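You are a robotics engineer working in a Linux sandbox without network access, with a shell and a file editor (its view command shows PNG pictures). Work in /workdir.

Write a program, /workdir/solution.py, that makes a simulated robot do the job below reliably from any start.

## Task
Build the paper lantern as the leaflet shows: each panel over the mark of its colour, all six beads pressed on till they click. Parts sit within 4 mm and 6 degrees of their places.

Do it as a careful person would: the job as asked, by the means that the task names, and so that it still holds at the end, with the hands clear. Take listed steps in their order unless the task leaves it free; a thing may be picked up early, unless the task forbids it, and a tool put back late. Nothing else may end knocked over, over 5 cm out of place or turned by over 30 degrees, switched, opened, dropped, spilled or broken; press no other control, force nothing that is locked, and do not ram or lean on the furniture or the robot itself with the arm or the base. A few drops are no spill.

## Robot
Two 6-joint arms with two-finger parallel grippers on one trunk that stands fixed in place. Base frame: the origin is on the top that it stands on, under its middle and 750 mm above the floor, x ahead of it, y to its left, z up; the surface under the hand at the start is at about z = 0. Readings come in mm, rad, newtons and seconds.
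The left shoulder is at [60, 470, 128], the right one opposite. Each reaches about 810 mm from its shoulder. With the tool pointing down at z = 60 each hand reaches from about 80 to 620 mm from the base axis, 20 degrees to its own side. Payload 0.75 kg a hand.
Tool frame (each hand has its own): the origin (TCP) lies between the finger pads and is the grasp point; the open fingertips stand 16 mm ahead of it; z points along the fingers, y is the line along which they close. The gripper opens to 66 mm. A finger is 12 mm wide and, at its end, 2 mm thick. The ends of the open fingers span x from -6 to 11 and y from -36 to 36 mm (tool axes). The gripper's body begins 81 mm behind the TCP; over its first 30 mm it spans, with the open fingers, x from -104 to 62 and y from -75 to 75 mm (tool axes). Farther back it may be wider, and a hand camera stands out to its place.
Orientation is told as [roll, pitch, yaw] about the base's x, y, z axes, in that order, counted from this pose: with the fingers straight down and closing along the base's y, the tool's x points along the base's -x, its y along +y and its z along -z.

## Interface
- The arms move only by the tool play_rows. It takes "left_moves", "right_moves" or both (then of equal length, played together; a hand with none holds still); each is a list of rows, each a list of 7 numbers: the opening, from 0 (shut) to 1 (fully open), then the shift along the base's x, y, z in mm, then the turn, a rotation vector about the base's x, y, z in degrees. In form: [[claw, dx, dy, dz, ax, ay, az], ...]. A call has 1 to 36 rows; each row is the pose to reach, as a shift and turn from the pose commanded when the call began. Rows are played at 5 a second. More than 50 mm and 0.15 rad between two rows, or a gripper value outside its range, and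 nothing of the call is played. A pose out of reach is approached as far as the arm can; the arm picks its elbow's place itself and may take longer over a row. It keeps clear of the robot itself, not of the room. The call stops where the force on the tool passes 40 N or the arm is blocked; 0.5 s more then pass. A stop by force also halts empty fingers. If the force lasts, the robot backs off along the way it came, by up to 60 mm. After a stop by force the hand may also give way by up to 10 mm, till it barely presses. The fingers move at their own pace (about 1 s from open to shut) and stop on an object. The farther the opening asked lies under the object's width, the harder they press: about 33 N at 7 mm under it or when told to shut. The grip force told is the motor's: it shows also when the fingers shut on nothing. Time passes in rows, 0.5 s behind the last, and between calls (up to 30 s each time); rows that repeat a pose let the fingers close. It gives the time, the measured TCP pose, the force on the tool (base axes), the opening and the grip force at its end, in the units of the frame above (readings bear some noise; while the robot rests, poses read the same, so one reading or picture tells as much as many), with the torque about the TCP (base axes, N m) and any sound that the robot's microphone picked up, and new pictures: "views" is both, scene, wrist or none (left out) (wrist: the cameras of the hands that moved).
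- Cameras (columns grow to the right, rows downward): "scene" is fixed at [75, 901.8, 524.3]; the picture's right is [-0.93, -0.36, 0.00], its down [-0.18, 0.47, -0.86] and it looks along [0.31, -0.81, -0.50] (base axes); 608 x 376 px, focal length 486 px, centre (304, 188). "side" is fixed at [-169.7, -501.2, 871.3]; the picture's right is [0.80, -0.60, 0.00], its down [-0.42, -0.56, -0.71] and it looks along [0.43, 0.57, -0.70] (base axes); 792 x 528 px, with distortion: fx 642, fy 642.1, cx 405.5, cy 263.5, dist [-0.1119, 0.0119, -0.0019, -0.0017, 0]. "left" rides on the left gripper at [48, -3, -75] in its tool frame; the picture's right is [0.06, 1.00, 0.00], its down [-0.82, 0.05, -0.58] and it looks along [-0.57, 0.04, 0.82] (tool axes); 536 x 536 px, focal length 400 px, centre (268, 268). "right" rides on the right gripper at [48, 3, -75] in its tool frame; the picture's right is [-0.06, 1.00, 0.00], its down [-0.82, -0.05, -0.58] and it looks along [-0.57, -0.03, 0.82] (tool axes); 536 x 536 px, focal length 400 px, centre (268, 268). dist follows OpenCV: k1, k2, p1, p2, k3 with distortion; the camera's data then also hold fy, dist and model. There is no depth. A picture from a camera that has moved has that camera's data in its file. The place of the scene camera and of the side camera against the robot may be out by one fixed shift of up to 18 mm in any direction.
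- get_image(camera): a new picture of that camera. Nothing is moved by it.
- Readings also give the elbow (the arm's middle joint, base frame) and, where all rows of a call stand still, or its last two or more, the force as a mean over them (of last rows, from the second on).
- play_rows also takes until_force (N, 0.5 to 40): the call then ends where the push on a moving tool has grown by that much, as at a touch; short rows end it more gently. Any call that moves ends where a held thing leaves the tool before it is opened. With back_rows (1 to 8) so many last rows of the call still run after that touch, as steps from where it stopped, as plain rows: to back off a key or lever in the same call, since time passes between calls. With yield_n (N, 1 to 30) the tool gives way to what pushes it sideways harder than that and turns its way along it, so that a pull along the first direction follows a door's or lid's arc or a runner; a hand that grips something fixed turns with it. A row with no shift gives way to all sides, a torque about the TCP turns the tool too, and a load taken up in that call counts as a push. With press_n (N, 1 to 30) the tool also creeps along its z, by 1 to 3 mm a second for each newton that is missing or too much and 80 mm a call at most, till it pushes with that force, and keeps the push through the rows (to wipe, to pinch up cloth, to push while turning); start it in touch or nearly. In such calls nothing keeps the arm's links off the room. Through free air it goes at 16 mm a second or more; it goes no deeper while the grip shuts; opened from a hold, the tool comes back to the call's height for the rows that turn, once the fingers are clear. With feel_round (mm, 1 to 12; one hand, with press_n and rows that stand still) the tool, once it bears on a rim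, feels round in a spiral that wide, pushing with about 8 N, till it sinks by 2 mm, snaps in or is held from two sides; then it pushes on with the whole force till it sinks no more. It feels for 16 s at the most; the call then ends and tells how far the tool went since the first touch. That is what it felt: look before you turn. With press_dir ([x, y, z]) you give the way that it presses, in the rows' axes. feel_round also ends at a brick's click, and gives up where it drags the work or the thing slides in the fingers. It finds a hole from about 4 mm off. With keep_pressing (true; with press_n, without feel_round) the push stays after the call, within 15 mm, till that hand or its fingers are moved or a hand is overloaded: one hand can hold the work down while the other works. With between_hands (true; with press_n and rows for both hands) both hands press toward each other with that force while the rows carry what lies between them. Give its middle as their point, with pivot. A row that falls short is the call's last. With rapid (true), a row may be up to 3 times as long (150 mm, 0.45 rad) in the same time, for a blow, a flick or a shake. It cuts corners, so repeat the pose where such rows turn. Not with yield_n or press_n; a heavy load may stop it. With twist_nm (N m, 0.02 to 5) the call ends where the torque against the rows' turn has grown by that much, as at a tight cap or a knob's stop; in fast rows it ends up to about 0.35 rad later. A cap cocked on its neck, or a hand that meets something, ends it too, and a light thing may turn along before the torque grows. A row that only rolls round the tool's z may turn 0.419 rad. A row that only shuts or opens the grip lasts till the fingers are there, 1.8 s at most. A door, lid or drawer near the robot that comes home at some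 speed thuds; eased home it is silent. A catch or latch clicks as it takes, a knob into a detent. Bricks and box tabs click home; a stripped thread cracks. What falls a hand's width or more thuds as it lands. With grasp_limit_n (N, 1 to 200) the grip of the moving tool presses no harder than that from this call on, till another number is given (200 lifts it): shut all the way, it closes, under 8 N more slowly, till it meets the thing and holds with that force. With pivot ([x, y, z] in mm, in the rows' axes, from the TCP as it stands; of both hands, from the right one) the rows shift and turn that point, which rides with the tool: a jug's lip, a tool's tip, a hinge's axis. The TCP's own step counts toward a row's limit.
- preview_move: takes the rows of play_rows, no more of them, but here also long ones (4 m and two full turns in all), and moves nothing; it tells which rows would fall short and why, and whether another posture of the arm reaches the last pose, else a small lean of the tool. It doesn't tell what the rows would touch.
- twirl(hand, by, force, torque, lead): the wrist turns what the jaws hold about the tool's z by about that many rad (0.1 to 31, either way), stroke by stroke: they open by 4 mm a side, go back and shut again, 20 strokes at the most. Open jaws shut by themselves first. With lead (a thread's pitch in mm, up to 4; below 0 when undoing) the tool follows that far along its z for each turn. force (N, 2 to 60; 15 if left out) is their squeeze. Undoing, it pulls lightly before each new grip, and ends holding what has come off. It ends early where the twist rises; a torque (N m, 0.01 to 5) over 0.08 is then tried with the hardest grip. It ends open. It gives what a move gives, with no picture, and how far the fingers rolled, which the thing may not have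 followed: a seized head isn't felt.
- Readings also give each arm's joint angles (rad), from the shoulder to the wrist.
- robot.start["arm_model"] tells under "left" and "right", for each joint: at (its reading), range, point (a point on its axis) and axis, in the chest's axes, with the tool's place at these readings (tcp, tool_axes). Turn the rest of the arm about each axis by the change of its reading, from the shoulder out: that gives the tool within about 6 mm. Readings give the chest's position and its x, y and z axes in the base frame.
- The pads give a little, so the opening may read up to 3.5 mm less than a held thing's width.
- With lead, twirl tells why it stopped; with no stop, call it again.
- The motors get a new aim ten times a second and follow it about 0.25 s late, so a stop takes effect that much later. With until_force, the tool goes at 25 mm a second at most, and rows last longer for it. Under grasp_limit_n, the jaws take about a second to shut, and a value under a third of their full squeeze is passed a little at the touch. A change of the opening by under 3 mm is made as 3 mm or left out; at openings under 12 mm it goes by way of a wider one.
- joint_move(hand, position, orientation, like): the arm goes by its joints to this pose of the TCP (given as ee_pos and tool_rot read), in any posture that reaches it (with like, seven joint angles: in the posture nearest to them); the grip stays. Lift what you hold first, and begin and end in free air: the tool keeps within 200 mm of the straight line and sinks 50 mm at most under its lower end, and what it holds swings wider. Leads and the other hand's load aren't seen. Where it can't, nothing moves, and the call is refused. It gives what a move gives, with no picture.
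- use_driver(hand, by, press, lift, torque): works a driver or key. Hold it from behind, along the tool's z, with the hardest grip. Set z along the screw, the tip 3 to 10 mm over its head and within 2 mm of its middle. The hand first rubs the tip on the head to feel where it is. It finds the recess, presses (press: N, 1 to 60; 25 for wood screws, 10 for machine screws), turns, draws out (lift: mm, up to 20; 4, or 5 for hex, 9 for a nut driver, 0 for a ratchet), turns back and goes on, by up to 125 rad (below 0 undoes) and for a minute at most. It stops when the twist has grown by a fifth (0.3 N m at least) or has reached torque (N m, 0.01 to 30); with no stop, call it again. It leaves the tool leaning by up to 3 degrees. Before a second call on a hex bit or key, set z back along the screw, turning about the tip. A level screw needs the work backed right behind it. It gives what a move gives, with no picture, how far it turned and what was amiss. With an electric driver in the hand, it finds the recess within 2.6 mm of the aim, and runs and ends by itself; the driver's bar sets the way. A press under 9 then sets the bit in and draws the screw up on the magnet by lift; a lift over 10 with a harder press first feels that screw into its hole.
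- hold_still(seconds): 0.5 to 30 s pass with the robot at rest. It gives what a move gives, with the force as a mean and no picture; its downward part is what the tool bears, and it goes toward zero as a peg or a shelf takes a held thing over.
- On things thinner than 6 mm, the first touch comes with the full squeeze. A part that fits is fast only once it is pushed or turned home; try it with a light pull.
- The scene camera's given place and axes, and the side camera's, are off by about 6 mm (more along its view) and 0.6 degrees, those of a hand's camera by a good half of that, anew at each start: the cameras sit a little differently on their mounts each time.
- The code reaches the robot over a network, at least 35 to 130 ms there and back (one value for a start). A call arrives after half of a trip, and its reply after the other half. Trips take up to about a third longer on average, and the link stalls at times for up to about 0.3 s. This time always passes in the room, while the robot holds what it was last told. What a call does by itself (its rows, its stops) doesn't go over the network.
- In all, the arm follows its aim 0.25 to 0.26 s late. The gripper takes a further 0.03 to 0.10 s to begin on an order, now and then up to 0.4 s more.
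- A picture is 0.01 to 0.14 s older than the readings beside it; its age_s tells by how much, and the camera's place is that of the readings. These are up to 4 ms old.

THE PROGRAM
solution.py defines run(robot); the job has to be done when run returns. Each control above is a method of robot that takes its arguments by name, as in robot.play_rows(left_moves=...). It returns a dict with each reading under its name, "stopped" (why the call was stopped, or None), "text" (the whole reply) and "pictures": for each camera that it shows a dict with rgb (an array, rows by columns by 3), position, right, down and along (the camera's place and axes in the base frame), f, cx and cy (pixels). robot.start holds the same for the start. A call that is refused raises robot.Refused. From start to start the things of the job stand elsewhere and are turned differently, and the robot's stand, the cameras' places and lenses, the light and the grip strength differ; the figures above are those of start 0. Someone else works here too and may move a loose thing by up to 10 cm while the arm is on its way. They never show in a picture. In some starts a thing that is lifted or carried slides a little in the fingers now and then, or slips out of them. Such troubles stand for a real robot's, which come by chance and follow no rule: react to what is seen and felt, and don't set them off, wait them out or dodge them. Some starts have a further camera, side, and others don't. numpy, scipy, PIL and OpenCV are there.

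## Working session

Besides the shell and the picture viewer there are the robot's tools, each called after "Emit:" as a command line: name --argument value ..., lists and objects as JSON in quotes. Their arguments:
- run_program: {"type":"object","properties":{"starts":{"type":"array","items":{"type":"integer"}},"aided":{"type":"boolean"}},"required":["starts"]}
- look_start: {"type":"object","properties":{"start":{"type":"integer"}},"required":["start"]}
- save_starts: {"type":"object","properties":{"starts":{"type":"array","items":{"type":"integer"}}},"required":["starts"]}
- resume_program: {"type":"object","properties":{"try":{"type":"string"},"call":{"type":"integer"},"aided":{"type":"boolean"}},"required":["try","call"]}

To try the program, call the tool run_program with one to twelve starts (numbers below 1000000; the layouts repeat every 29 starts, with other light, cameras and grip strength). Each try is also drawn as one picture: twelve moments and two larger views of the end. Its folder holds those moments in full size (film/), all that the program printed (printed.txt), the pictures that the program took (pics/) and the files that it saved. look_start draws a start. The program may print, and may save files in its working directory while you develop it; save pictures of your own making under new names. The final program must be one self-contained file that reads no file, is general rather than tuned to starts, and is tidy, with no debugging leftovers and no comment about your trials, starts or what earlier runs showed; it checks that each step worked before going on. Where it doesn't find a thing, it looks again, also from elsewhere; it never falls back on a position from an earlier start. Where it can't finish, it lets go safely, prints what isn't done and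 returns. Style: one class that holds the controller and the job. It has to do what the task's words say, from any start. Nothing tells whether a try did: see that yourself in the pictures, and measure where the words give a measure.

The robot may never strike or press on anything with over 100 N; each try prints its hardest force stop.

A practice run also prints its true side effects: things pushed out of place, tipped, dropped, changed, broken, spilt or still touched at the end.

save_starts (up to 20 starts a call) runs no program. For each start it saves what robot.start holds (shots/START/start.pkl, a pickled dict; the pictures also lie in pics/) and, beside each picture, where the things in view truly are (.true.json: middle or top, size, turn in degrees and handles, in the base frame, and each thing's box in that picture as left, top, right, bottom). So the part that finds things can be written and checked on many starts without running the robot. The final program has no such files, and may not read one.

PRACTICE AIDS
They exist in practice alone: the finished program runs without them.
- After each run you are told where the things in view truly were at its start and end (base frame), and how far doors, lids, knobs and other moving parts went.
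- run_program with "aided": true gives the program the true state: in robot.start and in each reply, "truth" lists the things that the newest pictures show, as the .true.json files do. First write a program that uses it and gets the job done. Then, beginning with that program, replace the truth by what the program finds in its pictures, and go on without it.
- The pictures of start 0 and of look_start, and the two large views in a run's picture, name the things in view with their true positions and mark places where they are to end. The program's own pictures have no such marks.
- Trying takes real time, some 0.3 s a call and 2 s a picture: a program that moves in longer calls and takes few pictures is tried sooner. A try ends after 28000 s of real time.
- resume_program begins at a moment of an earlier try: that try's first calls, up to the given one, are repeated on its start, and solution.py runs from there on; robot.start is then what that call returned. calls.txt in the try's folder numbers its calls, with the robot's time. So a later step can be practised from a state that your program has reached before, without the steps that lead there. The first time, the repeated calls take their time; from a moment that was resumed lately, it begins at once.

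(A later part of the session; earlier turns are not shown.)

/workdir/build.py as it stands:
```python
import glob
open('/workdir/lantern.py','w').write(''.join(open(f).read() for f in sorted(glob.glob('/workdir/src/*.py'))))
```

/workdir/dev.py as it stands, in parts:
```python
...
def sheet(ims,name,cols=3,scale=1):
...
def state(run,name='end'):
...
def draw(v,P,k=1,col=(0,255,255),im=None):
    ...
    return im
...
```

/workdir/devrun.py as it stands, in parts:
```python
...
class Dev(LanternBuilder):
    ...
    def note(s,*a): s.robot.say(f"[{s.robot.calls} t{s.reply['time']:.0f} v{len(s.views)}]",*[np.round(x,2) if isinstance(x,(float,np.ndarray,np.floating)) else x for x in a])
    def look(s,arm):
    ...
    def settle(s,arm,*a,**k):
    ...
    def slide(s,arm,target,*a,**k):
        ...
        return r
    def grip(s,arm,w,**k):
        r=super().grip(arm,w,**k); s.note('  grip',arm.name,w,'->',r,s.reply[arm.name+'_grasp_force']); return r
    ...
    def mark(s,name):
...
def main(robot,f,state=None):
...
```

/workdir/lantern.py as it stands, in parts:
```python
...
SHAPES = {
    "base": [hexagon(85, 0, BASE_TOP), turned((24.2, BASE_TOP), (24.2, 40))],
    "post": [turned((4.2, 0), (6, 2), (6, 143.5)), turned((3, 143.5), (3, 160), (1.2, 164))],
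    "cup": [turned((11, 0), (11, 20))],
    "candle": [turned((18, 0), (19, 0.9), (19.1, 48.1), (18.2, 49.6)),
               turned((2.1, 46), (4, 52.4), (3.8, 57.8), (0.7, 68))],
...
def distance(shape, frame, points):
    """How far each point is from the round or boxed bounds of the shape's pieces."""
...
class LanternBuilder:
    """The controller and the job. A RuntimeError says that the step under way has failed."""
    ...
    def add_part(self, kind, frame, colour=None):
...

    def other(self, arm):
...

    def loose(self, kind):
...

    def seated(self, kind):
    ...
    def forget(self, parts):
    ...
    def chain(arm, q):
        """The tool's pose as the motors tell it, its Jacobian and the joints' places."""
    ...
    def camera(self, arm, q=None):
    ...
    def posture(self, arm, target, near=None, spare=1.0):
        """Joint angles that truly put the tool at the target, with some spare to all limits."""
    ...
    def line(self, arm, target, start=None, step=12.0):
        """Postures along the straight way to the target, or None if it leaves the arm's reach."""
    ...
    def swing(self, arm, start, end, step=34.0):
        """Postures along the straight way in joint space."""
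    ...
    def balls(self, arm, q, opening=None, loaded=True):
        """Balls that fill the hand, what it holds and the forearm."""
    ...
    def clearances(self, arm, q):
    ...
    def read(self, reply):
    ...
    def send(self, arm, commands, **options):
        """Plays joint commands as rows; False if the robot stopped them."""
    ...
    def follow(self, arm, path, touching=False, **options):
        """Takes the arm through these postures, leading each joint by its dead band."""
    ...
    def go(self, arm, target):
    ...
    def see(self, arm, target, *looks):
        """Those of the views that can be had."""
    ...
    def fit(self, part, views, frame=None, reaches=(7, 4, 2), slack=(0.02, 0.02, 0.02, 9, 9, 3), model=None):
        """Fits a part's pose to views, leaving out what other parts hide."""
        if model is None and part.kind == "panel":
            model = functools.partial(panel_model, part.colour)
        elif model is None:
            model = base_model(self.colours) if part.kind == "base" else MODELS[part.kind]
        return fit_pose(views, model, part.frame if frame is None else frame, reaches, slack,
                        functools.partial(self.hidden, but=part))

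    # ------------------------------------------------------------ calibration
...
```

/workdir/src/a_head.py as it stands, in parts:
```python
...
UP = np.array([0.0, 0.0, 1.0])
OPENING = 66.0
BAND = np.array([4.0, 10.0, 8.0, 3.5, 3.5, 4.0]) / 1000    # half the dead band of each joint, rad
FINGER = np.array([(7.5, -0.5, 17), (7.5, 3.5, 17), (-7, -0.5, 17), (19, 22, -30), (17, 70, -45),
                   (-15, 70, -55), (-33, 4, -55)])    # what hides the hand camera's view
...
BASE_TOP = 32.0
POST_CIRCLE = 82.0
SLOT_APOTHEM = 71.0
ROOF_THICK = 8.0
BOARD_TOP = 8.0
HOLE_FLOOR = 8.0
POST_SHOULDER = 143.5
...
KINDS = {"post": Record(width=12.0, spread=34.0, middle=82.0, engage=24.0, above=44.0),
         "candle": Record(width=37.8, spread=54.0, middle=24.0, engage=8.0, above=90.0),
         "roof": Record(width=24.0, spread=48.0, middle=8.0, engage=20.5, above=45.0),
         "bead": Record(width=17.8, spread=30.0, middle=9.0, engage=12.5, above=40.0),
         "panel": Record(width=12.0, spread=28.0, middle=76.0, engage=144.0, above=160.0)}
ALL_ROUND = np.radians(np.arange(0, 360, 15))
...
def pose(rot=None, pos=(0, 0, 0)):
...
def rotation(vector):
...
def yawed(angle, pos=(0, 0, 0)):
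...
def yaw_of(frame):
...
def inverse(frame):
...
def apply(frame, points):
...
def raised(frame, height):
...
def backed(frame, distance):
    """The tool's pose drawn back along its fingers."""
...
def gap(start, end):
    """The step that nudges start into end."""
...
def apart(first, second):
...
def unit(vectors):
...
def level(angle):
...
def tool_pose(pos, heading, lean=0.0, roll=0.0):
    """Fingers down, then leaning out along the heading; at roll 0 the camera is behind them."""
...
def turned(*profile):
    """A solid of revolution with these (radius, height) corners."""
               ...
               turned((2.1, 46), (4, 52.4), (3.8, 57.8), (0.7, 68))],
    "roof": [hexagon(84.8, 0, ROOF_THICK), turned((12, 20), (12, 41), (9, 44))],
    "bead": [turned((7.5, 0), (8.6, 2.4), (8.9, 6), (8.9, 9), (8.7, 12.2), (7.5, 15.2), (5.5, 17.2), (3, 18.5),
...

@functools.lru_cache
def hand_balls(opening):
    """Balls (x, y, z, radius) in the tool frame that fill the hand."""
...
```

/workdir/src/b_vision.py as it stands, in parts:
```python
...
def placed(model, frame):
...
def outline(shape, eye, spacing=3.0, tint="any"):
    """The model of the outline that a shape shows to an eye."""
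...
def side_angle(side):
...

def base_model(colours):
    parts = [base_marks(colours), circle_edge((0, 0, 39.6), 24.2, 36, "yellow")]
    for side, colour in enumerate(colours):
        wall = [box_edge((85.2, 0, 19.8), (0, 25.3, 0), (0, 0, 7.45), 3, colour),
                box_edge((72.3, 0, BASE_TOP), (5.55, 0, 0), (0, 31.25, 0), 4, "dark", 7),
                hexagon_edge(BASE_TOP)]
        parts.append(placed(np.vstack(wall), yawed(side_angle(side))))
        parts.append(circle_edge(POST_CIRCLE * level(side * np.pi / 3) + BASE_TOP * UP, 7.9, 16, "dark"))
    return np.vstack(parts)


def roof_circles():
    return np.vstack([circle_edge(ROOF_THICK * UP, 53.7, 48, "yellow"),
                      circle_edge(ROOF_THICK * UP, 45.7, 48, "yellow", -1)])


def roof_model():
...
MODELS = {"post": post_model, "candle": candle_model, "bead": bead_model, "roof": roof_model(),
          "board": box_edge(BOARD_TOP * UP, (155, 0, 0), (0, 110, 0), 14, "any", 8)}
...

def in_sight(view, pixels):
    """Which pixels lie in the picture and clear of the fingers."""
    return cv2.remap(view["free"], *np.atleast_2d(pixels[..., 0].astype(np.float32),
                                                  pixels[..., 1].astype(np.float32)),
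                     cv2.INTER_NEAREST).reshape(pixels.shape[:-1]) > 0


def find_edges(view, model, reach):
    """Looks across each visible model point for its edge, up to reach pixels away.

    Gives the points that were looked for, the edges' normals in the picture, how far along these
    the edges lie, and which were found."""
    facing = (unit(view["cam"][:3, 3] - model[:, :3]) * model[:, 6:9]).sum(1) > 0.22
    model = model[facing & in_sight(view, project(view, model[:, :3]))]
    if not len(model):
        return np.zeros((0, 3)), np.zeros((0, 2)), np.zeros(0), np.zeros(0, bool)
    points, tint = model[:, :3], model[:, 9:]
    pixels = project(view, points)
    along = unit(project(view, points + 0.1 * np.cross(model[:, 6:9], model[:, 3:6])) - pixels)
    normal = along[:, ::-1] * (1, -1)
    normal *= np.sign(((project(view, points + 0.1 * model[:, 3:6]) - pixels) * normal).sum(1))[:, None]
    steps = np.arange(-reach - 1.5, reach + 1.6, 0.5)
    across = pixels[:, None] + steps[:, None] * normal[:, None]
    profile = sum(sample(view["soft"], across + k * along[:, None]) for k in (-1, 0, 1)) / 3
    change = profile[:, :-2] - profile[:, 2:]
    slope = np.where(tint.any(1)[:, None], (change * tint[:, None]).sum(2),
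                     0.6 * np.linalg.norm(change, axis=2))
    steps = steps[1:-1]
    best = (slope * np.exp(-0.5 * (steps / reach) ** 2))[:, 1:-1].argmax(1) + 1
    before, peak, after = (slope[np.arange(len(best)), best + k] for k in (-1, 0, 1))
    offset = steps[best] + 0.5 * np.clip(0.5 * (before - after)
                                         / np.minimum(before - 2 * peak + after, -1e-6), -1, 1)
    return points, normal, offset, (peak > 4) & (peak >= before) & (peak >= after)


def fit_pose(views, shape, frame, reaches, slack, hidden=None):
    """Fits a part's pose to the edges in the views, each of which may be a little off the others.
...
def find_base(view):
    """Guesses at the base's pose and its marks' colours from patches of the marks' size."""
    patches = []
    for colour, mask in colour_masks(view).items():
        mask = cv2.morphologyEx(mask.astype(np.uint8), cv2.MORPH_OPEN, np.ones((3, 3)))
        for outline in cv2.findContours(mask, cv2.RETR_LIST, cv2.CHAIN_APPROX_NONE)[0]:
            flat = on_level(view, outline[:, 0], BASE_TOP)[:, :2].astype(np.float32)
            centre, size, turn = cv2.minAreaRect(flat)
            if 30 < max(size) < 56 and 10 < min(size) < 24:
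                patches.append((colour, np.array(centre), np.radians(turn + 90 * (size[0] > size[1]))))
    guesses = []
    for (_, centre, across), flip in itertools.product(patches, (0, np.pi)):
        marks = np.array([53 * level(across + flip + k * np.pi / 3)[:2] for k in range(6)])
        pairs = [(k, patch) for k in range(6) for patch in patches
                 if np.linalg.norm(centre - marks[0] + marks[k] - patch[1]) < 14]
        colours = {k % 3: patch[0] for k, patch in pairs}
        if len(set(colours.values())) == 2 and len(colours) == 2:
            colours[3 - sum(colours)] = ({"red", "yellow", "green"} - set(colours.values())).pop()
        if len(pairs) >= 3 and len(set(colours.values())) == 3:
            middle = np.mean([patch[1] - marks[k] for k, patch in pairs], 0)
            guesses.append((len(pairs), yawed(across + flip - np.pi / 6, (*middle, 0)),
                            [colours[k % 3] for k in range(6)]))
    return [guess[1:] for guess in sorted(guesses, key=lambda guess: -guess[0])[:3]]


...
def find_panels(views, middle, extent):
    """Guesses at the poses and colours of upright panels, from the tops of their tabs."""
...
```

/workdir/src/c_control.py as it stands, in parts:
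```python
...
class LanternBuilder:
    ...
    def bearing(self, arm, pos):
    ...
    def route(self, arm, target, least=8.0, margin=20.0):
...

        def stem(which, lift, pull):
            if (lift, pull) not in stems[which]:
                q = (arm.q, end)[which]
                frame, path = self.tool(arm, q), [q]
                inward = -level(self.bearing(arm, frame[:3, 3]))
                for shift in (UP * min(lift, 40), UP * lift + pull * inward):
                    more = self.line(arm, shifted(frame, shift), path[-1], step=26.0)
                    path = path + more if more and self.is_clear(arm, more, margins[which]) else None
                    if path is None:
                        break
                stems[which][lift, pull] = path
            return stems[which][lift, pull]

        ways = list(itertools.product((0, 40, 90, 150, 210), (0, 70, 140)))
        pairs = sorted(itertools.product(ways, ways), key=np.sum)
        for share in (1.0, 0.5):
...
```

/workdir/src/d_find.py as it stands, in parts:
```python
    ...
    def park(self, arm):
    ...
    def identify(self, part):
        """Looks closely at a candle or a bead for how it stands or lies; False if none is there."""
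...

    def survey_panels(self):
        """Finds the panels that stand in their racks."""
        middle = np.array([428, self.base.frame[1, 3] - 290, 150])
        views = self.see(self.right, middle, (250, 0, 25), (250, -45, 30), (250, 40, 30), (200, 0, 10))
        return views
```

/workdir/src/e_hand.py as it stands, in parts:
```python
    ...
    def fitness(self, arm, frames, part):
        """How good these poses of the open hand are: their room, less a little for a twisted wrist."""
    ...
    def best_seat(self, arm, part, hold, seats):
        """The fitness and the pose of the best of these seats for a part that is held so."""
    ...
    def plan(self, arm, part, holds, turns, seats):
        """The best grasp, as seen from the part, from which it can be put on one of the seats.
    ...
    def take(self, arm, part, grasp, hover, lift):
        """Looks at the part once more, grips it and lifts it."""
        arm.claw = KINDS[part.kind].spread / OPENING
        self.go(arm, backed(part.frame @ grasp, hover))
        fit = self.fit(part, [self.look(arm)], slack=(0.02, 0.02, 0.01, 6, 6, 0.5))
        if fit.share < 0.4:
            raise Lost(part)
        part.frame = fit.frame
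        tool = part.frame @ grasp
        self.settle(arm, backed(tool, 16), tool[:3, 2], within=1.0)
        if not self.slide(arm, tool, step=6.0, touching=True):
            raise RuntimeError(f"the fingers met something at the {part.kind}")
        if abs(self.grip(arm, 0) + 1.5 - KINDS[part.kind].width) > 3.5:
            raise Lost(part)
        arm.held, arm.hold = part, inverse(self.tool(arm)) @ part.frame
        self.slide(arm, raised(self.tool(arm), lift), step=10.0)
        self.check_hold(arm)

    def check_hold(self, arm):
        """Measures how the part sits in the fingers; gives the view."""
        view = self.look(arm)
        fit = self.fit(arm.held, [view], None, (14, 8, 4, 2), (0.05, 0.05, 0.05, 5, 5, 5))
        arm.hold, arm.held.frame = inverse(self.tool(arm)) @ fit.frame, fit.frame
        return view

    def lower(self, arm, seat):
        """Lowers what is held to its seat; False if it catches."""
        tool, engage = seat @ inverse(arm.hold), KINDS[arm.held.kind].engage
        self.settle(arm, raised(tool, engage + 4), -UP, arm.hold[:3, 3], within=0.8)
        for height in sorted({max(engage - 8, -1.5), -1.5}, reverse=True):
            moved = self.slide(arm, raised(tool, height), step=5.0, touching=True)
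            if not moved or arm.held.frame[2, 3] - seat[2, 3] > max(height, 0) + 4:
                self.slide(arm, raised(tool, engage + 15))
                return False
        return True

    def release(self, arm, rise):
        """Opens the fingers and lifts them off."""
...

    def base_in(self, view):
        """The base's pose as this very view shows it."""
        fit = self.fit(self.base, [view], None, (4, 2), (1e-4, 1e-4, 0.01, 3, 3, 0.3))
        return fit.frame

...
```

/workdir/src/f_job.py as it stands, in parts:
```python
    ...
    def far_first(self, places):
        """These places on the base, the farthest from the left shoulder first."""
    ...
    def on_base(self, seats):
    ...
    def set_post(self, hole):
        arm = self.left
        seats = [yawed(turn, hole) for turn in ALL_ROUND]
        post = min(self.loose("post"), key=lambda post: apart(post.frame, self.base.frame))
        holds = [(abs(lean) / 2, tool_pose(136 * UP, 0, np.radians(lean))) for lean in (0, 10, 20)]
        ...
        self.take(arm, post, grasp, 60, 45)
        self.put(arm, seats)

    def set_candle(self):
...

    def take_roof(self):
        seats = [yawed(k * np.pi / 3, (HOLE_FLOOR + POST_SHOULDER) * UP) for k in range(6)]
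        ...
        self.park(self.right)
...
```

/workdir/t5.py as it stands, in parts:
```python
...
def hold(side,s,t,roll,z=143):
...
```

```bash
cd /workdir; python3 - <<'E'
a=open('src/a_head.py').read()
a=a.replace('''FINGER = np''','''STIFFNESS = np.array([43.0, 265.0, 227.0, 10.4, 37.0, 10.4]) * 1000    # of each joint, N mm / rad
FINGER = np''')
a=a.replace('''"panel": Record(width=12.0, spread=28.0, middle=76.0, engage=144.0, above=160.0)}''','''"panel": Record(width=12.0, spread=26.0, middle=76.0, engage=138.0, above=0.0)}''')
open('src/a_head.py','w').write(a)

d=open('src/d_find.py').read()
i=d.index("    def survey_panels")
d=d[:i]+'''    def survey_panels(self):
        """Finds the panels that stand in their racks."""
        self.forget(self.loose("panel") + self.loose("rack"))
        middle = np.array([428, self.base.frame[1, 3] - 290, BOARD_TOP])
        views = self.see(self.right, middle + 140 * UP, (250, 0, 25), (250, -45, 30), (250, 40, 30), (200, 0, 10))
        for frame, colour in find_panels(views, middle, (100, 140)):
            known = [panel for panel in self.parts if panel.kind == "panel"]
            if sum(panel.colour == colour for panel in known) < 2 and all(apart(frame, panel.frame) > 35
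                                                                          for panel in known):
                self.add_part("panel", frame, colour)
                self.add_part("rack", frame)
        for panel in self.loose("panel"):
            panel.frame = self.fit(panel, views, None, (4, 2), (0.03, 0.03, 0.1, 4, 4, 1)).frame
        self.floors["right"] = 60.0 if len(self.loose("panel") + self.seated("panel")) == 6 else 175.0
'''
open('src/d_find.py','w').write(d)

e=open('src/e_hand.py').read()
i=e.index("    def check_hold"); j=e.index("    def lower")
e=e[:i]+'''    def check_hold(self, arm, views):
        """Measures how the part sits in the fingers."""
        fit = self.fit(arm.held, views, None, (14, 8, 4, 2), (0.05, 0.05, 0.05, 5, 5, 5))
        arm.hold, arm.held.frame = inverse(self.tool(arm)) @ fit.frame, fit.frame

    def register(self, views):
        """Corrects the cameras' poses by the part of the lantern that is built on next."""
        landmark = (self.seated("roof") or [self.base])[0]
        for view in views:
            fit = self.fit(landmark, [view], None, (5, 3, 2), (0.003, 0.003, 0.01, 3, 3, 0.7))
            view["cam"] = landmark.frame @ inverse(fit.frame) @ view["cam"]
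        return views

    def aim(self, arm, *looks):
        """Measures where the held part is over the lantern, with these looks of the other hand too."""
        views = self.see(self.other(arm), arm.held.frame[:3, 3], *looks)
        self.check_hold(arm, self.register([self.look(arm)] + views))

'''+e[j:]
e=e.replace("        self.check_hold(arm)\n","        self.check_hold(arm, [self.look(arm)])\n")
i=e.index("    def base_in")
e=e[:i]+'''    def push(self, arm, force):
        """Presses straight down with this force and lets up again; True if something clicked."""
        torque = self.chain(arm, arm.q)[1][3:].T @ -UP
        rest = arm.q + arm.sag
        self.send(arm, [rest + torque * force * share / STIFFNESS + np.sign(torque) * BAND * min(1, 3 * share)
                        for share in (0.2, 0.4, 0.6, 0.8, 1, 1, 1)])
        clicked = "click" in self.reply["text"]
        self.report_push(arm, force)
        self.send(arm, self.swing(arm, arm.command, arm.q + arm.sag, 10.0) + [arm.q + arm.sag])
        arm.lead = np.zeros(6)
        return clicked

    def put(self, arm, seats, *looks):
        """Sets what is held on the best of these seats on the base, and gives that seat."""
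        part, kind = arm.held, KINDS[arm.held.kind]
        score, seat = self.best_seat(arm, part, arm.hold, self.on_base(seats))
        if score == -np.inf:
            raise RuntimeError(f"no room to place the {part.kind}")
        self.go(arm, raised(seat @ inverse(arm.hold), kind.above))
        if kind.above > kind.engage + 40:
            self.slide(arm, raised(seat @ inverse(arm.hold), kind.engage + 25))
        for _ in range(3):
            self.aim(arm, *looks)
            if self.lower(arm, seat):
                return inverse(self.base.frame) @ seat
        raise RuntimeError(f"the {part.kind} does not go on")

    def leave(self, arm, seat):
        """Lets go of a part that is on its seat."""
        part = arm.held
        self.release(arm, max(55, KINDS[part.kind].above))
        part.seat, part.frame = seat, self.base.frame @ seat
'''
open('src/e_hand.py','w').write(e)

f=open('src/f_job.py').read()
f=f.replace("        self.put(arm, seats)\n","        self.leave(arm, self.put(arm, seats))\n")
i=f.index("    def take_roof")
f=f[:i]+'''    def set_roof(self):
        seats = [yawed(k * np.pi / 3, (HOLE_FLOOR + POST_SHOULDER) * UP) for k in range(6)]
        holds = [(lean / 4, tool_pose(37 * UP, 0, np.radians(lean))) for lean in range(0, 70, 10)]
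        self.park(self.right)
        plans = [(*self.plan(arm, self.roof, holds, ALL_ROUND, self.on_base(seats)), arm) for arm in self.arms]
        _, grasp, arm = max(plans, key=lambda plan: plan[0])
        self.take(arm, self.roof, grasp, 70, 40)
        self.leave(arm, self.put(arm, seats, (330, 0, 55)))
        self.park(self.other(arm))
        views = self.see(self.left, self.roof.frame[:3, 3], (230, -40, 25), (230, 40, 25))
        fit = self.fit(self.roof, views, None, (7, 4, 2), (0.05, 0.05, 0.02, 3, 3, 9))
        self.roof.seat, self.roof.frame = inverse(self.base.frame) @ fit.frame, fit.frame

    def set_bead(self, pin):
        arm = self.left
        seats = [yawed(turn, pin) for turn in ALL_ROUND]
        bead = min(self.loose("bead"), key=lambda bead: apart(bead.frame, self.base.frame))
        self.identify(bead)
        holds = [(abs(lean) / 4, backed(tool_pose(5 * UP, 0, np.radians(lean)), 16)) for lean in (0, 10, 20)]
        _, grasp = self.plan(arm, bead, holds, ALL_ROUND, self.on_base(seats))
        self.take(arm, bead, grasp, 45, 30)
        seat = self.put(arm, seats)
        for force in (8, 14, 20, 27, 34):
            if self.push(arm, force):
                break
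        self.leave(arm, seat)

    # ------------------------------------------------------------ panels

    @staticmethod
    def tab_grasp(offset, lean, roll):
        """A hand on a panel's tab, this far along it and leaning out over the nearer end."""
        return backed(tool_pose((0, offset, 143), -np.sign(offset) * np.pi / 2, np.radians(lean), roll), 16)

    def take_panel(self, panel):
        arm = self.right
        holds = [(0, self.tab_grasp(-21, 50, np.pi))]
        scores = [self.fitness(arm, [backed(panel.frame @ yawed(turn) @ holds[0][1], back) for back in (0, 20, 50)],
                               panel) for turn in (0, np.pi)]
        panel.frame = panel.frame @ yawed(np.pi * np.argmax(scores))
        self.take(arm, panel, holds[0][1], 50, 40)

    def hand_over(self):
        """Passes the panel from the right hand to the left."""
        giver, taker, panel = self.right, self.left, self.right.held
        grasp, best, best_score = self.tab_grasp(12, 15, 0.0), None, -np.inf
        for x, y, z, turn, roll in itertools.product((150, 200, 250), (-110, -60, -10, 40), (290, 330),
                                                     (-0.4, -0.2, 0, 0.2, 0.4), (0, -0.3, -0.6)):
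            frame = yawed(turn, (x, y, z)) @ pose(rotation((roll, 0, 0))) @ pose(None, -145 * UP)
            postures = [self.posture(giver, frame @ inverse(giver.hold), spare=2.0),
                        self.posture(taker, frame @ grasp, spare=2.0)]
            if all(q is not None for q in postures):
                room = min(self.clearances(giver, postures[0]).min(),
                           self.room(taker, self.balls(taker, postures[1])).min(), 35)
                score = room + 10 * min(q[2] for q in postures) - 5 * sum(abs(q[3]) for q in postures)
                if score > best_score:
                    best, best_score = frame, score
        self.go(giver, best @ inverse(giver.hold))
        taker.claw = KINDS["panel"].spread / OPENING
        self.go(taker, backed(panel.frame @ grasp, 55))
        fit = self.fit(panel, [self.look(taker)], None, (10, 6, 3, 2), (0.02, 0.01, 0.01, 4, 4, 2))
        tool = fit.frame @ grasp
        self.settle(taker, backed(tool, 18), tool[:3, 2], within=1.2)
        self.slide(taker, tool, step=6.0, touching=True)
        self.grip(taker, 0)
        taker.held, taker.hold = panel, inverse(self.tool(taker)) @ fit.frame
        giver.held = None
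        self.grip(giver, KINDS["panel"].spread)
        self.slide(giver, backed(self.tool(giver), 60), step=15.0)

    @staticmethod
    def way_into(slot, lean):
        """A panel's poses from over a slot to its seat; it may lean out of its plane at first."""
        def at(depth, along=0.0, tip=0.0):
            share = np.clip(1 - (depth - 14) / 76, 0, 1)
            return (slot @ pose(rotation((0, lean * share, 0))) @ pose(None, (0, along, -depth))
                    @ pose(rotation((-np.radians(tip), 0, 0))))
        return [at(-22, -2.5, 6), at(-9, -2.5, 6), at(0, -2.5, 6), at(0, 1.5, 6), at(7, 1, 5), at(16, 0, 2),
                at(40), at(65), at(90), at(120), at(137)]

    def insert_panel(self, side):
        arm, panel = self.left, self.left.held
        ways = []
        for flip, lean in itertools.product((0, np.pi), (0, 6, -6, 12, -12, 18, -18)):
            slot = self.roof.frame @ self.roof_turn() @ yawed(side_angle(side)) @ yawed(flip, (SLOT_APOTHEM, 0, ROOF_THICK))
            way = self.way_into(slot, np.radians(lean))
            score = self.fitness(arm, [frame @ inverse(arm.hold) for frame in way[:1] + way[5:-1]], panel)
            ways.append((score - abs(lean) / 3, way))
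        score, way = max(ways, key=lambda item: item[0])
        self.go(arm, way[0] @ inverse(arm.hold))
        for _ in range(3):
            self.aim(arm, (300, 0, 55))
            tools = [frame @ inverse(arm.hold) for frame in way]
            self.settle(arm, tools[1], -way[1][:3, 2], arm.hold[:3, 3], within=0.8)
            if self.glide(arm, tools[2:6], 2.5):
                break
            self.slide(arm, tools[0])
        else:
            raise RuntimeError("the panel does not enter the roof")
        self.glide(arm, tools[6:-1], 10.0)
        self.glide(arm, tools[-1:], 4.0)
        self.leave(arm, inverse(self.base.frame) @ way[-1])

    def roof_turn(self):
        """The turn in the roof's frame that brings its corners in line with the base's."""
        return yawed(-np.round(yaw_of(self.roof.seat) * 3 / np.pi) * np.pi / 3)

    def glide(self, arm, tools, step):
        """Moves through these poses while in touch with things; False if the hand stays behind."""
        path = [arm.q]
        for tool in tools:
            more = self.line(arm, tool, path[-1], step)
            if more is None:
                raise RuntimeError("out of reach")
            path += more
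        return self.follow(arm, path[1:], touching=True) and self.tool(arm)[2, 3] - tools[-1][2, 3] < 4.5
'''
open('src/f_job.py','w').write(f)
d=open('devrun.py').read()
d=d.replace('''    def grip(s,arm''','''    def glide(s,arm,tools,*a,**k):
        r=super().glide(arm,tools,*a,**k); s.note('  glide',r,(s.tool(arm)-tools[-1])[:3,3].round(1),s.reply[arm.name+'_ft_force'],'open',arm.opening); return r
    def report_push(s,arm,force): s.note('  push',force,(inverse(s.roof.frame)@arm.held.frame)[:3,3].round(1) if arm.held else s.tool(arm)[:3,3],s.reply[arm.name+'_ft_force'],'open',arm.opening)
    def grip(s,arm''')
open('devrun.py','w').write(d)
E
python3 build.py; cat > solution.py <<'E'
import sys; sys.path.insert(0,'/workdir')
from devrun import *
def job(b):
    L,R=b.left,b.right
    b.survey_panels(); b.note([(p.colour,p.frame[:3,3].round().tolist()) for p in b.loose('panel')])
    b.see(R,(420,-400,60),(330,0,30),(330,-50,45),(330,50,45))
    b.set_roof(); b.mark('roof')
    pins=[apply(b.roof.seat,POST_CIRCLE*level(k*np.pi/3)+ROOF_THICK*UP) for k in range(6)]
    for pin in b.far_first(pins)[:2]: b.set_bead(pin)
    b.mark('beads'); b.park(L)
    for side in [k for k in range(6) if b.colours[k]=='red']:
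        b.take_panel([p for p in b.loose('panel') if p.colour=='red'][0]); b.hand_over(); b.insert_panel(side); b.park(L)
def run(robot): main(robot,job)
E
python3 -c "import lantern"
```

```text
(no output)
```

```bash
cd /workdir; cat > fake.py <<'E'
"""kinematic dry run: perfect arm, no pictures (fits return the belief)"""
from dev import *
from lantern import *
import time
class Fake(LanternBuilder):
    t=0
    def note(s,*a): print('  ',*a)
    def mark(s,n): print('MARK',n,'rows',s.t)
    def send(s,arm,cmds,**k):
        s.t+=len(cmds)+3; arm.command=cmds[-1]; arm.q=cmds[-1]-arm.sag-arm.lead; arm.opening=max(arm.claw*66,s.width(arm))
        if arm.held: arm.held.frame=s.tool(arm)@arm.hold
        return True
    def width(s,arm):
        if arm.claw>0: return 0
        tip=apply(s.tool(arm),(0,0,10)); p=min([p for p in s.parts if p.kind in KINDS],key=lambda p:distance(p.shape,p.frame,tip[None])[0]); return KINDS[p.kind].width-1.5
    def settle(s,arm,target,*a,**k):
        q=s.posture(arm,target,arm.q,spare=0.)
        if q is None: raise RuntimeError('settle out of reach')
        arm.lead=np.zeros(6); s.send(arm,[q+arm.sag]*20); return 0
    def look(s,arm): return {'cam':s.camera(arm),'arm':arm,'q':arm.q}
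    def fit(s,part,views,frame=None,*a,**k): return Record(frame=part.frame if frame is None else frame,share=.8,good=200)
    def push(s,*a): return True
    def identify(s,part): s.see(s.left,apply(part.frame,9*UP),(150,0,12),(150,-60,42),(150,60,42)); return True
def fake(run,name='end'):
    b=state(run,name); b.__class__=Fake; del b.note
    for p in b.parts: p.shape=SHAPES[p.kind]
    return b
E
cat > t5.py <<'E'
from fake import *
b=fake('022_start0'); L,R=b.left,b.right
for c,x,y in (('green',376,-71),('yellow',422,-71),('red',468,-71),('yellow',376,-161),('red',422,-161),('green',468,-161)): b.add_part('panel',pose(None,(x,y,8)),c)
for p in b.loose('bead'): p.frame[2,3]=8
b.floors['right']=60
t=time.time()
b.set_roof(); b.mark('roof %.0f'%(time.time()-t))
pins=[apply(b.roof.seat,POST_CIRCLE*level(k*np.pi/3)+ROOF_THICK*UP) for k in range(6)]
for pin in b.far_first(pins)[:2]: b.set_bead(pin)
b.mark('beads %.0f'%(time.time()-t)); b.park(L)
for c in ('red','yellow','green'):
  for side in [k for k in range(6) if b.colours[k]==c]:
    b.take_panel([p for p in b.loose('panel') if p.colour==c][0]); b.hand_over(); print(L.held.frame[:3,3],L.q,R.q); b.insert_panel(side); b.park(L); b.mark('%.0f'%(time.time()-t))
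E
python3 t5.py 2>&1 | tail -20
```

```text
MARK roof 4 rows 235
Traceback (most recent call last):
  File "/workdir/t5.py", line 9, in <module>
    for pin in b.far_first(pins)[:2]: b.set_bead(pin)
                                      ~~~~~~~~~~^^^^^
  File "/workdir/lantern.py", line 1366, in set_bead
    seat = self.put(arm, seats)
  File "/workdir/lantern.py", line 1303, in put
    self.go(arm, raised(seat @ inverse(arm.hold), kind.above))
    ~~~~~~~^^^^^^^^^^^^^^^^^^^^^^^^^^^^^^^^^^^^^^^^^^^^^^^^^^^
  File "/workdir/lantern.py", line 889, in go
    raise RuntimeError("no clear way")
RuntimeError: no clear way
```

```bash
cd /workdir; cat >> fake.py <<'E'
def _go(s,arm,target):
    try: LanternBuilder.go(s,arm,target)
    except RuntimeError:
        q=s.posture(arm,target); print('GO FAIL',arm.name,s.tool(arm)[:3,3],target[:3,3],s.clearances(arm,arm.q),q is not None and s.clearances(arm,q),arm.q,q); raise
Fake.go=_go
E
python3 t5.py 2>&1 | grep -v '^ '
```

```text
MARK roof 4 rows 235
GO FAIL left [359.5  326.47  59.  ] [201.55 124.79 220.5 ] [13.83  7.  ] [ 26.5 138.5] [ 0.44  0.08  2.07 -0.03  1.02  0.18] [ 1.18  0.05  1.54 -0.03  1.58 -0.03]
Traceback (most recent call last):
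RuntimeError: no clear way
```

```bash
cd /workdir; python3 - <<'E'
c=open('src/c_control.py').read()
c=c.replace('''        def stem(which, lift, pull):
            if (lift, pull) not in stems[which]:
                q = (arm.q, end)[which]
                frame, path = self.tool(arm, q), [q]
                inward = -level(self.bearing(arm, frame[:3, 3]))
                for shift in (UP * min(lift, 40), UP * lift + pull * inward):
''','''        def stem(which, lift, pull, dodge):
            if (lift, pull, dodge) not in stems[which]:
                q = (arm.q, end)[which]
                frame, path = self.tool(arm, q), [q]
                inward = -pull * level(self.bearing(arm, frame[:3, 3]))
                away = dodge * unit((frame - self.base.frame)[:3, 3] * (1, 1, 0)) if self.base else 0
                for shift in (UP * min(lift, 40) * (dodge == 0), UP * min(lift, 20) + away,
                              UP * lift + inward + away)[::1 if dodge else 2]:
''')
c=c.replace('''                stems[which][lift, pull] = path
            return stems[which][lift, pull]

        ways = list(itertools.product((0, 40, 90, 150, 210), (0, 70, 140)))
''','''                stems[which][lift, pull, dodge] = path
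            return stems[which][lift, pull, dodge]

        ways = list(itertools.product((0, 40, 90, 150, 220), (0, 70, 140), (0, 65)))
''')
c=c.replace('''                for shift in (UP * min(lift, 40) * (dodge == 0), UP * min(lift, 20) + away,
                              UP * lift + inward + away)[::1 if dodge else 2]:
''','''                for shift in (UP * min(lift, 40) + away, UP * lift + inward + away):
''')
open('src/c_control.py','w').write(c)
E
python3 build.py; python3 t5.py 2>&1 | tail -20
```

```text
MARK roof 4 rows 233
MARK beads 9 rows 582
[150.   -52.85 151.47] [ 1.32  0.03  1.4   0.11  1.19 -0.27] [ 1.27 -0.13  1.39  0.18  1.32  2.85]
MARK 12 rows 914
[150.   -52.85 151.47] [ 1.32  0.03  1.4   0.11  1.19 -0.27] [ 1.27 -0.13  1.39  0.18  1.32  2.85]
GO FAIL left [150.     9.4  298.08] [212.38 125.86 337.4 ] [30.58 81.46] [  3.5  117.31] [ 1.32  0.03  1.4   0.11  1.19 -0.27] [ 1.34  0.06  1.17 -0.41  1.87  1.33]
Traceback (most recent call last):
  File "/workdir/t5.py", line 13, in <module>
    b.take_panel([p for p in b.loose('panel') if p.colour==c][0]); b.hand_over(); print(L.held.frame[:3,3],L.q,R.q); b.insert_panel(side); b.park(L); b.mark('%.0f'%(time.time()-t))
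                                                                                                                     ~~~~~~~~~~~~~~^^^^^^
  File "/workdir/lantern.py", line 1435, in insert_panel
    self.go(arm, way[0] @ inverse(arm.hold))
    ~~~~~~~^^^^^^^^^^^^^^^^^^^^^^^^^^^^^^^^^
  File "/workdir/fake.py", line 29, in _go
    try: LanternBuilder.go(s,arm,target)
         ~~~~~~~~~~~~~~~~~^^^^^^^^^^^^^^
  File "/workdir/lantern.py", line 890, in go
    raise RuntimeError("no clear way")
RuntimeError: no clear way
```

```bash
cd /workdir; python3 - <<'E'
f=open('src/f_job.py').read()
f=f.replace("share = np.clip(1 - (depth - 14) / 76, 0, 1)","share = max(1 - depth / 90, 0)")
f=f.replace("return [at(-22, -2.5, 6), at(-9","return [at(-42, -2.5, 6), at(-18, -2.5, 6), at(-9")
f=f.replace("way[:1] + way[5:-1]","way[:1] + way[6:-1]")
f=f.replace("(0, 6, -6, 12, -12, 18, -18)","(0, 4, -4, 8, -8, 12, -12, 16, -16)")
f=f.replace('''        for _ in range(3):
            self.aim(arm, (300, 0, 55))
            tools = [frame @ inverse(arm.hold) for frame in way]
            self.settle(arm, tools[1], -way[1][:3, 2], arm.hold[:3, 3], within=0.8)
            if self.glide(arm, tools[2:6], 2.5):
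                break
            self.slide(arm, tools[0])
''','''        for _ in range(3):
            self.slide(arm, way[1] @ inverse(arm.hold))
            self.aim(arm, (300, 0, 55))
            tools = [frame @ inverse(arm.hold) for frame in way]
            self.settle(arm, tools[2], -way[2][:3, 2], arm.hold[:3, 3], within=0.8)
            if self.glide(arm, tools[3:7], 2.5):
                break
''').replace("tools[6:-1], 10.0","tools[7:-1], 10.0")
open('src/f_job.py','w').write(f)
E
python3 build.py; python3 t5.py 2>&1 | tail -20
```

```text
MARK roof 5 rows 233
MARK beads 10 rows 582
[150.   -52.85 151.47] [ 1.32  0.03  1.4   0.11  1.19 -0.27] [ 1.27 -0.13  1.39  0.18  1.32  2.85]
MARK 14 rows 919
[150.   -52.85 151.47] [ 1.32  0.03  1.4   0.11  1.19 -0.27] [ 1.27 -0.13  1.39  0.18  1.32  2.85]
MARK 18 rows 1256
[150.   -52.85 151.47] [ 1.32  0.03  1.4   0.11  1.19 -0.27] [ 1.27 -0.13  1.39  0.18  1.32  2.85]
MARK 21 rows 1585
[150.   -52.85 151.47] [ 1.32  0.03  1.4   0.11  1.19 -0.27] [ 1.27 -0.13  1.39  0.18  1.32  2.85]
MARK 24 rows 1912
[150.   -52.85 151.47] [ 1.32  0.03  1.4   0.11  1.19 -0.27] [ 1.27 -0.13  1.39  0.18  1.32  2.85]
MARK 27 rows 2231
[150.   -52.85 151.47] [ 1.32  0.03  1.4   0.11  1.19 -0.27] [ 1.27 -0.13  1.39  0.18  1.32  2.85]
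MARK 29 rows 2549
```

Emit:
resume_program --try "022_start0" --call 228 --aided true

```text
start 0: the program ran to its end; ended at 441 s after 28 calls; force stops 0; side effects: pl roof is still touched; picture: runs/023_start0/film.png
truly, at the start (base frame, mm): lantern base middle [234.0, 203.0, 20.0], turned -173.0 degrees; bamboo post middle [470.0, 505.0, 90.0], turned -90.0 degrees; bamboo post middle [470.0, 430.0, 90.0], turned -90.0 degrees; bamboo post middle [470.0, 355.0, 90.0], turned -90.0 degrees; bamboo post middle [410.0, 505.0, 90.0], turned -90.0 degrees; bamboo post middle [410.0, 430.0, 90.0], turned -90.0 degrees; bamboo post middle [410.0, 355.0, 90.0], turned -90.0 degrees; battery candle middle [300.0, 439.0, 42.0], turned -79.0 degrees; lantern roof middle [239.0, -147.0, 30.0], turned 104.0 degrees; red lantern panel middle [468.0, -69.0, 84.0], turned -90.0 degrees; yellow lantern panel middle [422.0, -69.0, 84.0], turned -90.0 degrees; green lantern panel middle [376.0, -69.0, 84.0], turned -90.0 degrees; red lantern panel middle [422.0, -159.0, 84.0], turned -90.0 degrees; yellow lantern panel middle [376.0, -159.0, 84.0], turned -90.0 degrees; green lantern panel middle [468.0, -159.0, 84.0], turned -90.0 degrees; gold bead middle [358.0, 330.0, 18.0], turned 153.0 degrees
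truly, at the end (base frame, mm): lantern base middle [234.0, 203.0, 20.0], turned -173.0 degrees; bamboo post middle [185.0, 268.0, 90.0], turned -145.0 degrees; bamboo post middle [153.0, 193.0, 90.0], turned -160.0 degrees; bamboo post middle [201.0, 127.0, 90.0], turned -167.0 degrees; bamboo post middle [266.0, 278.0, 90.0], turned -130.0 degrees; bamboo post middle [316.0, 212.0, 90.0], turned -115.0 degrees; bamboo post middle [283.0, 137.0, 90.0], turned -130.0 degrees; battery candle middle [234.0, 202.0, 66.0], turned -165.0 degrees; lantern roof middle [237.0, 199.0, 241.0], turned 126.0 degrees; red lantern panel middle [468.0, -69.0, 84.0], turned -90.0 degrees; yellow lantern panel middle [422.0, -69.0, 84.0], turned -90.0 degrees; green lantern panel middle [376.0, -69.0, 84.0], turned -90.0 degrees; red lantern panel middle [422.0, -159.0, 84.0], turned -90.0 degrees; yellow lantern panel middle [376.0, -159.0, 84.0], turned -90.0 degrees; green lantern panel middle [468.0, -159.0, 84.0], turned -90.0 degrees; gold bead middle [358.0, 330.0, 18.0], turned 152.0 degrees
.0) /io/opencv/modules/imgproc/src/imgwarp.cpp:1703: error: (-215:Assertion failed) !_map1.empty() in function 'remap'
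```

```bash
cd /workdir; cut -c1-190 runs/023_start0/dbg.txt
```

```text
[236 t394 v4]   fit panel 4 share 0.58 good 272 [-0.   1.1 -1.5] [-1.6  0.2 -0.4]
[236 t394 v4]   fit panel 4 share 0.45 good 241 [ 0.2  0.9 -1.1] [-1.5  1.4  0.1]
[236 t394 v4]   fit panel 4 share 0.69 good 346 [-0.1  1.2 -1.7] [-2.2  0.   0. ]
[236 t394 v4]   fit panel 4 share 0.54 good 240 [-0.   0.5 -1. ] [-1.9 -0.3 -0.3]
[236 t394 v4]   fit panel 4 share 0.59 good 305 [ 0.2  0.9 -1. ] [-2.8  1.3 -0.4]
[236 t394 v4]   fit panel 4 share 0.61 good 276 [ 0.1  1.  -1.3] [-3.   0.5 -0.4]
[236 t394 v4] [('green', [374.0, -70.0, 8.0]), ('yellow', [420.0, -71.0, 8.0]), ('red', [466.0, -73.0, 8.0]), ('yellow', [374.0, -161.0, 8.0]), ('red', [419.0, -161.0, 8.0]), ('green', [465.
[243 t415 v7] plan left roof [ 239. -150.    8.] score 6.6 lean 20 cpu 0.1
[243 t415 v7] plan right roof [ 239. -150.    8.] score -3.8 lean 50 cpu 1.4
[245 t422 v8]   fit roof 1 share 0.72 good 182 [0.1 0.3 0. ] [-1.8 -0.4  0.3]
[248 t427 v8]   settle 1.06 in 3
[249 t428 v8]   slide lag [-1.6 -0.5  3.6] [-4.5, 12.7, -0.1] open 48.3
[250 t430 v8]   grip left 0 -> 24.7 32.9
[252 t431 v9]   fit roof 1 share 0.51 good 56 [-0.4 -0.6  0.2] [-0.3 -1.4 -0.6]
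[256 t441 v11] in_sight:397 < find_edges:408 < fit_pose:444 < fit:993 < fit:39 < register:1259 < aim:1266 < put:1308 < set_roof:1353 < job:7 < main:72 
[256 t441 v11] CHECKPOINT end
```

```bash
cd /workdir; python3 - <<'E'
b=open('src/b_vision.py').read()
i=b.index("def in_sight"); j=b.index("def find_edges")
b=b[:i]+'''def in_sight(view, pixels):
    """Which pixels lie in the picture and clear of the fingers."""
    columns, rows = np.moveaxis(np.clip(pixels + 0.5, 0, np.array(view["free"].shape[::-1]) - 1).astype(int), -1, 0)
    return view["free"][rows, columns] > 0


'''+b[j:]
open('src/b_vision.py','w').write(b)
E
python3 build.py; cat > t5.py <<'E'
from dev import *
from lantern import *
V=views('023_start0'); ims=[V[i]['rgb'] for i in (4,5,6)]
for i in (7,8,9,10):
    v=V[i]; F=v['held'][0][1] if v['held'] else [f for k,f in v['parts'] if k=='roof'][0]
    ims.append(draw(v,placed(roof_model(),F)))
sheet(ims,'a',4,.8)
E
python3 t5.py
```

```text
(no output)
```

View /workdir/v/a.png

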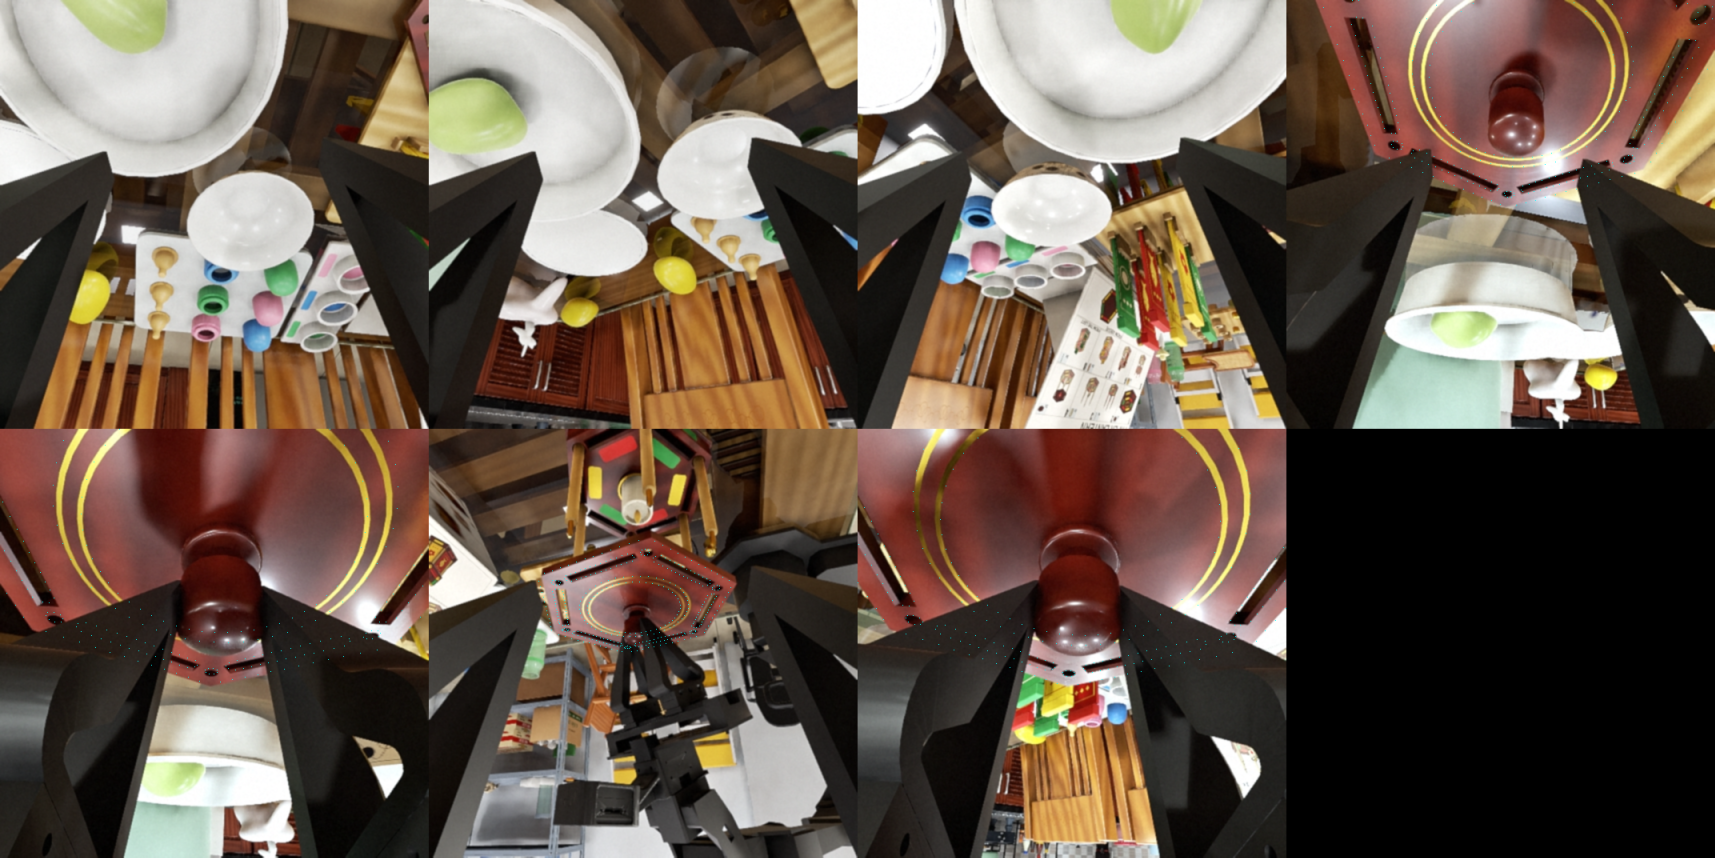

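```bash
cd /workdir; python3 - <<'E'
e=open('src/e_hand.py').read()
i=e.index("    def register"); j=e.index("    def lower")
e=e[:i]+'''    def register(self, views):
        """Corrects the cameras' poses by the part of the lantern that is built on next."""
        landmark = (self.seated("roof") or [self.base])[0]
        for view in views:
            fit = self.fit(landmark, [view], None, (5, 3, 2), (0.003, 0.003, 0.01, 3, 3, 0.7))
            if fit.good > 30:
                view["cam"] = landmark.frame @ inverse(fit.frame) @ view["cam"]
        return views

    def aim(self, arm, *looks):
        """Measures where the held part is over the lantern, with these looks of the other hand too."""
        target = raised(arm.held.frame, -70 if arm.held is self.roof else 20)[:3, 3]
        views = self.see(self.other(arm), target, *looks)
        self.check_hold(arm, self.register([self.look(arm)] + views))

'''+e[j:]
open('src/e_hand.py','w').write(e)
c=open('src/c_control.py').read()
c=c.replace('''        if model is None and part.kind == "panel":
            model = functools.partial(panel_model, part.colour)
        elif model is None:
            model = base_model(self.colours) if part.kind == "base" else MODELS[part.kind]
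        return fit_pose(views, model, part.frame if frame is None else frame, reaches, slack,
                        functools.partial(self.hidden, but=part))
''','''        return fit_pose(views, self.model_of(part) if model is None else model,
                        part.frame if frame is None else frame, reaches, slack,
                        functools.partial(self.hidden, but=part))

    def model_of(self, part):
        if part.kind == "panel":
            return functools.partial(panel_model, part.colour)
        if part.kind == "base":
            return functools.partial(frame_model, self.colours, [post.seat for post in self.seated("post")])
        return MODELS[part.kind]
''')
open('src/c_control.py','w').write(c)
b=open('src/b_vision.py').read()
b=b.replace('''def roof_circles():''','''def frame_model(colours, posts, eye):
    """The base with the posts that stand in it at these poses."""
    shown = [placed(outline(SHAPES["post"], apply(inverse(post), eye), 5), post) for post in posts]
    return np.vstack([base_model(tuple(colours))] + [model[model[:, 2] > BASE_TOP + 2] for model in shown])


def roof_circles():''').replace("def base_model(colours):","@functools.lru_cache\ndef base_model(colours):").replace("[colours[k % 3] for k in range(6)]))","tuple(colours[k % 3] for k in range(6))))")
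open('src/b_vision.py','w').write(b)
a=open('src/a_head.py').read()
a=a.replace('"roof": Record(width=24.0','"roof": Record(width=26.0').replace("turned((12, 20), (12, 41), (9, 44))","turned((13, 20), (13, 39), (8, 44))")
open('src/a_head.py','w').write(a)
f=open('src/f_job.py').read()
f=f.replace("self.put(arm, seats, (330, 0, 55))","self.put(arm, seats, (350, -20, 55), (350, 25, 55))")
open('src/f_job.py','w').write(f)
E
python3 build.py; python3 - <<'E'
s=open('/workdir/solution.py').read()
i=s.index("    b.survey_panels()"); j=s.index("    b.set_roof()")
open('/workdir/solution.py','w').write(s[:i]+"    b.survey_panels(); b.colours=tuple(b.colours)\n"+s[j:])
E
cat > t5.py <<'E'
from dev import *
from lantern import *
V=views('023_start0'); b=state('023_start0')
for i in (9,10):
    f=b.fit(b.base,[V[i]],None,(5,3,2),(0.003, 0.003, 0.01, 3, 3, 0.7)); print(f.share,f.good,gap(b.base.frame,f.frame)*(57,57,57,1,1,1))
    f=b.fit(b.roof,[V[i]],None,(14,8,4,2),(.05,.05,.05,5,5,5)); print(f.share,f.good,gap(b.roof.frame,f.frame)*(57,57,57,1,1,1))
E
python3 t5.py
```

```text
0.608981250491421 238.11166894214563 [-0.01 -0.13  0.14 -0.89  0.96  0.12]
0.5397738956323234 213.75046267040005 [-0.17  0.18 -0.23 -2.28  1.14 -0.16]
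0.0 0.0 [0. 0. 0. 0. 0. 0.]
0.4284896792271951 47.13386471499146 [-0.1   0.34 -0.13 -1.02  0.82  0.23]
```

Emit:
resume_program --try "022_start0" --call 228 --aided true

```text
start 0: the program ran to its end; ended at 421 s after 19 calls; force stops 0; side effects: pl roof is still touched; picture: runs/024_start0/film.png
truly, at the start (base frame, mm): lantern base middle [234.0, 203.0, 20.0], turned -173.0 degrees; bamboo post middle [470.0, 505.0, 90.0], turned -90.0 degrees; bamboo post middle [470.0, 430.0, 90.0], turned -90.0 degrees; bamboo post middle [470.0, 355.0, 90.0], turned -90.0 degrees; bamboo post middle [410.0, 505.0, 90.0], turned -90.0 degrees; bamboo post middle [410.0, 430.0, 90.0], turned -90.0 degrees; bamboo post middle [410.0, 355.0, 90.0], turned -90.0 degrees; battery candle middle [300.0, 439.0, 42.0], turned -79.0 degrees; lantern roof middle [239.0, -147.0, 30.0], turned 104.0 degrees; red lantern panel middle [468.0, -69.0, 84.0], turned -90.0 degrees; yellow lantern panel middle [422.0, -69.0, 84.0], turned -90.0 degrees; green lantern panel middle [376.0, -69.0, 84.0], turned -90.0 degrees; red lantern panel middle [422.0, -159.0, 84.0], turned -90.0 degrees; yellow lantern panel middle [376.0, -159.0, 84.0], turned -90.0 degrees; green lantern panel middle [468.0, -159.0, 84.0], turned -90.0 degrees; gold bead middle [358.0, 330.0, 18.0], turned 153.0 degrees
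truly, at the end (base frame, mm): lantern base middle [234.0, 203.0, 20.0], turned -173.0 degrees; bamboo post middle [185.0, 268.0, 90.0], turned -145.0 degrees; bamboo post middle [153.0, 193.0, 90.0], turned -160.0 degrees; bamboo post middle [201.0, 127.0, 90.0], turned -167.0 degrees; bamboo post middle [266.0, 278.0, 90.0], turned -130.0 degrees; bamboo post middle [316.0, 212.0, 90.0], turned -115.0 degrees; bamboo post middle [283.0, 137.0, 90.0], turned -130.0 degrees; battery candle middle [234.0, 202.0, 66.0], turned -165.0 degrees; lantern roof middle [237.0, -144.0, 59.0], turned 104.0 degrees; red lantern panel middle [468.0, -69.0, 84.0], turned -90.0 degrees; yellow lantern panel middle [422.0, -69.0, 84.0], turned -90.0 degrees; green lantern panel middle [376.0, -69.0, 84.0], turned -90.0 degrees; red lantern panel middle [422.0, -159.0, 84.0], turned -90.0 degrees; yellow lantern panel middle [376.0, -159.0, 84.0], turned -90.0 degrees; green lantern panel middle [468.0, -159.0, 84.0], turned -90.0 degrees; gold bead middle [358.0, 330.0, 18.0], turned 152.0 degrees
^^^^^^^
  File "/workdir/lantern.py", line 896, in go
    raise RuntimeError("no clear way")
RuntimeError: no clear way
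```

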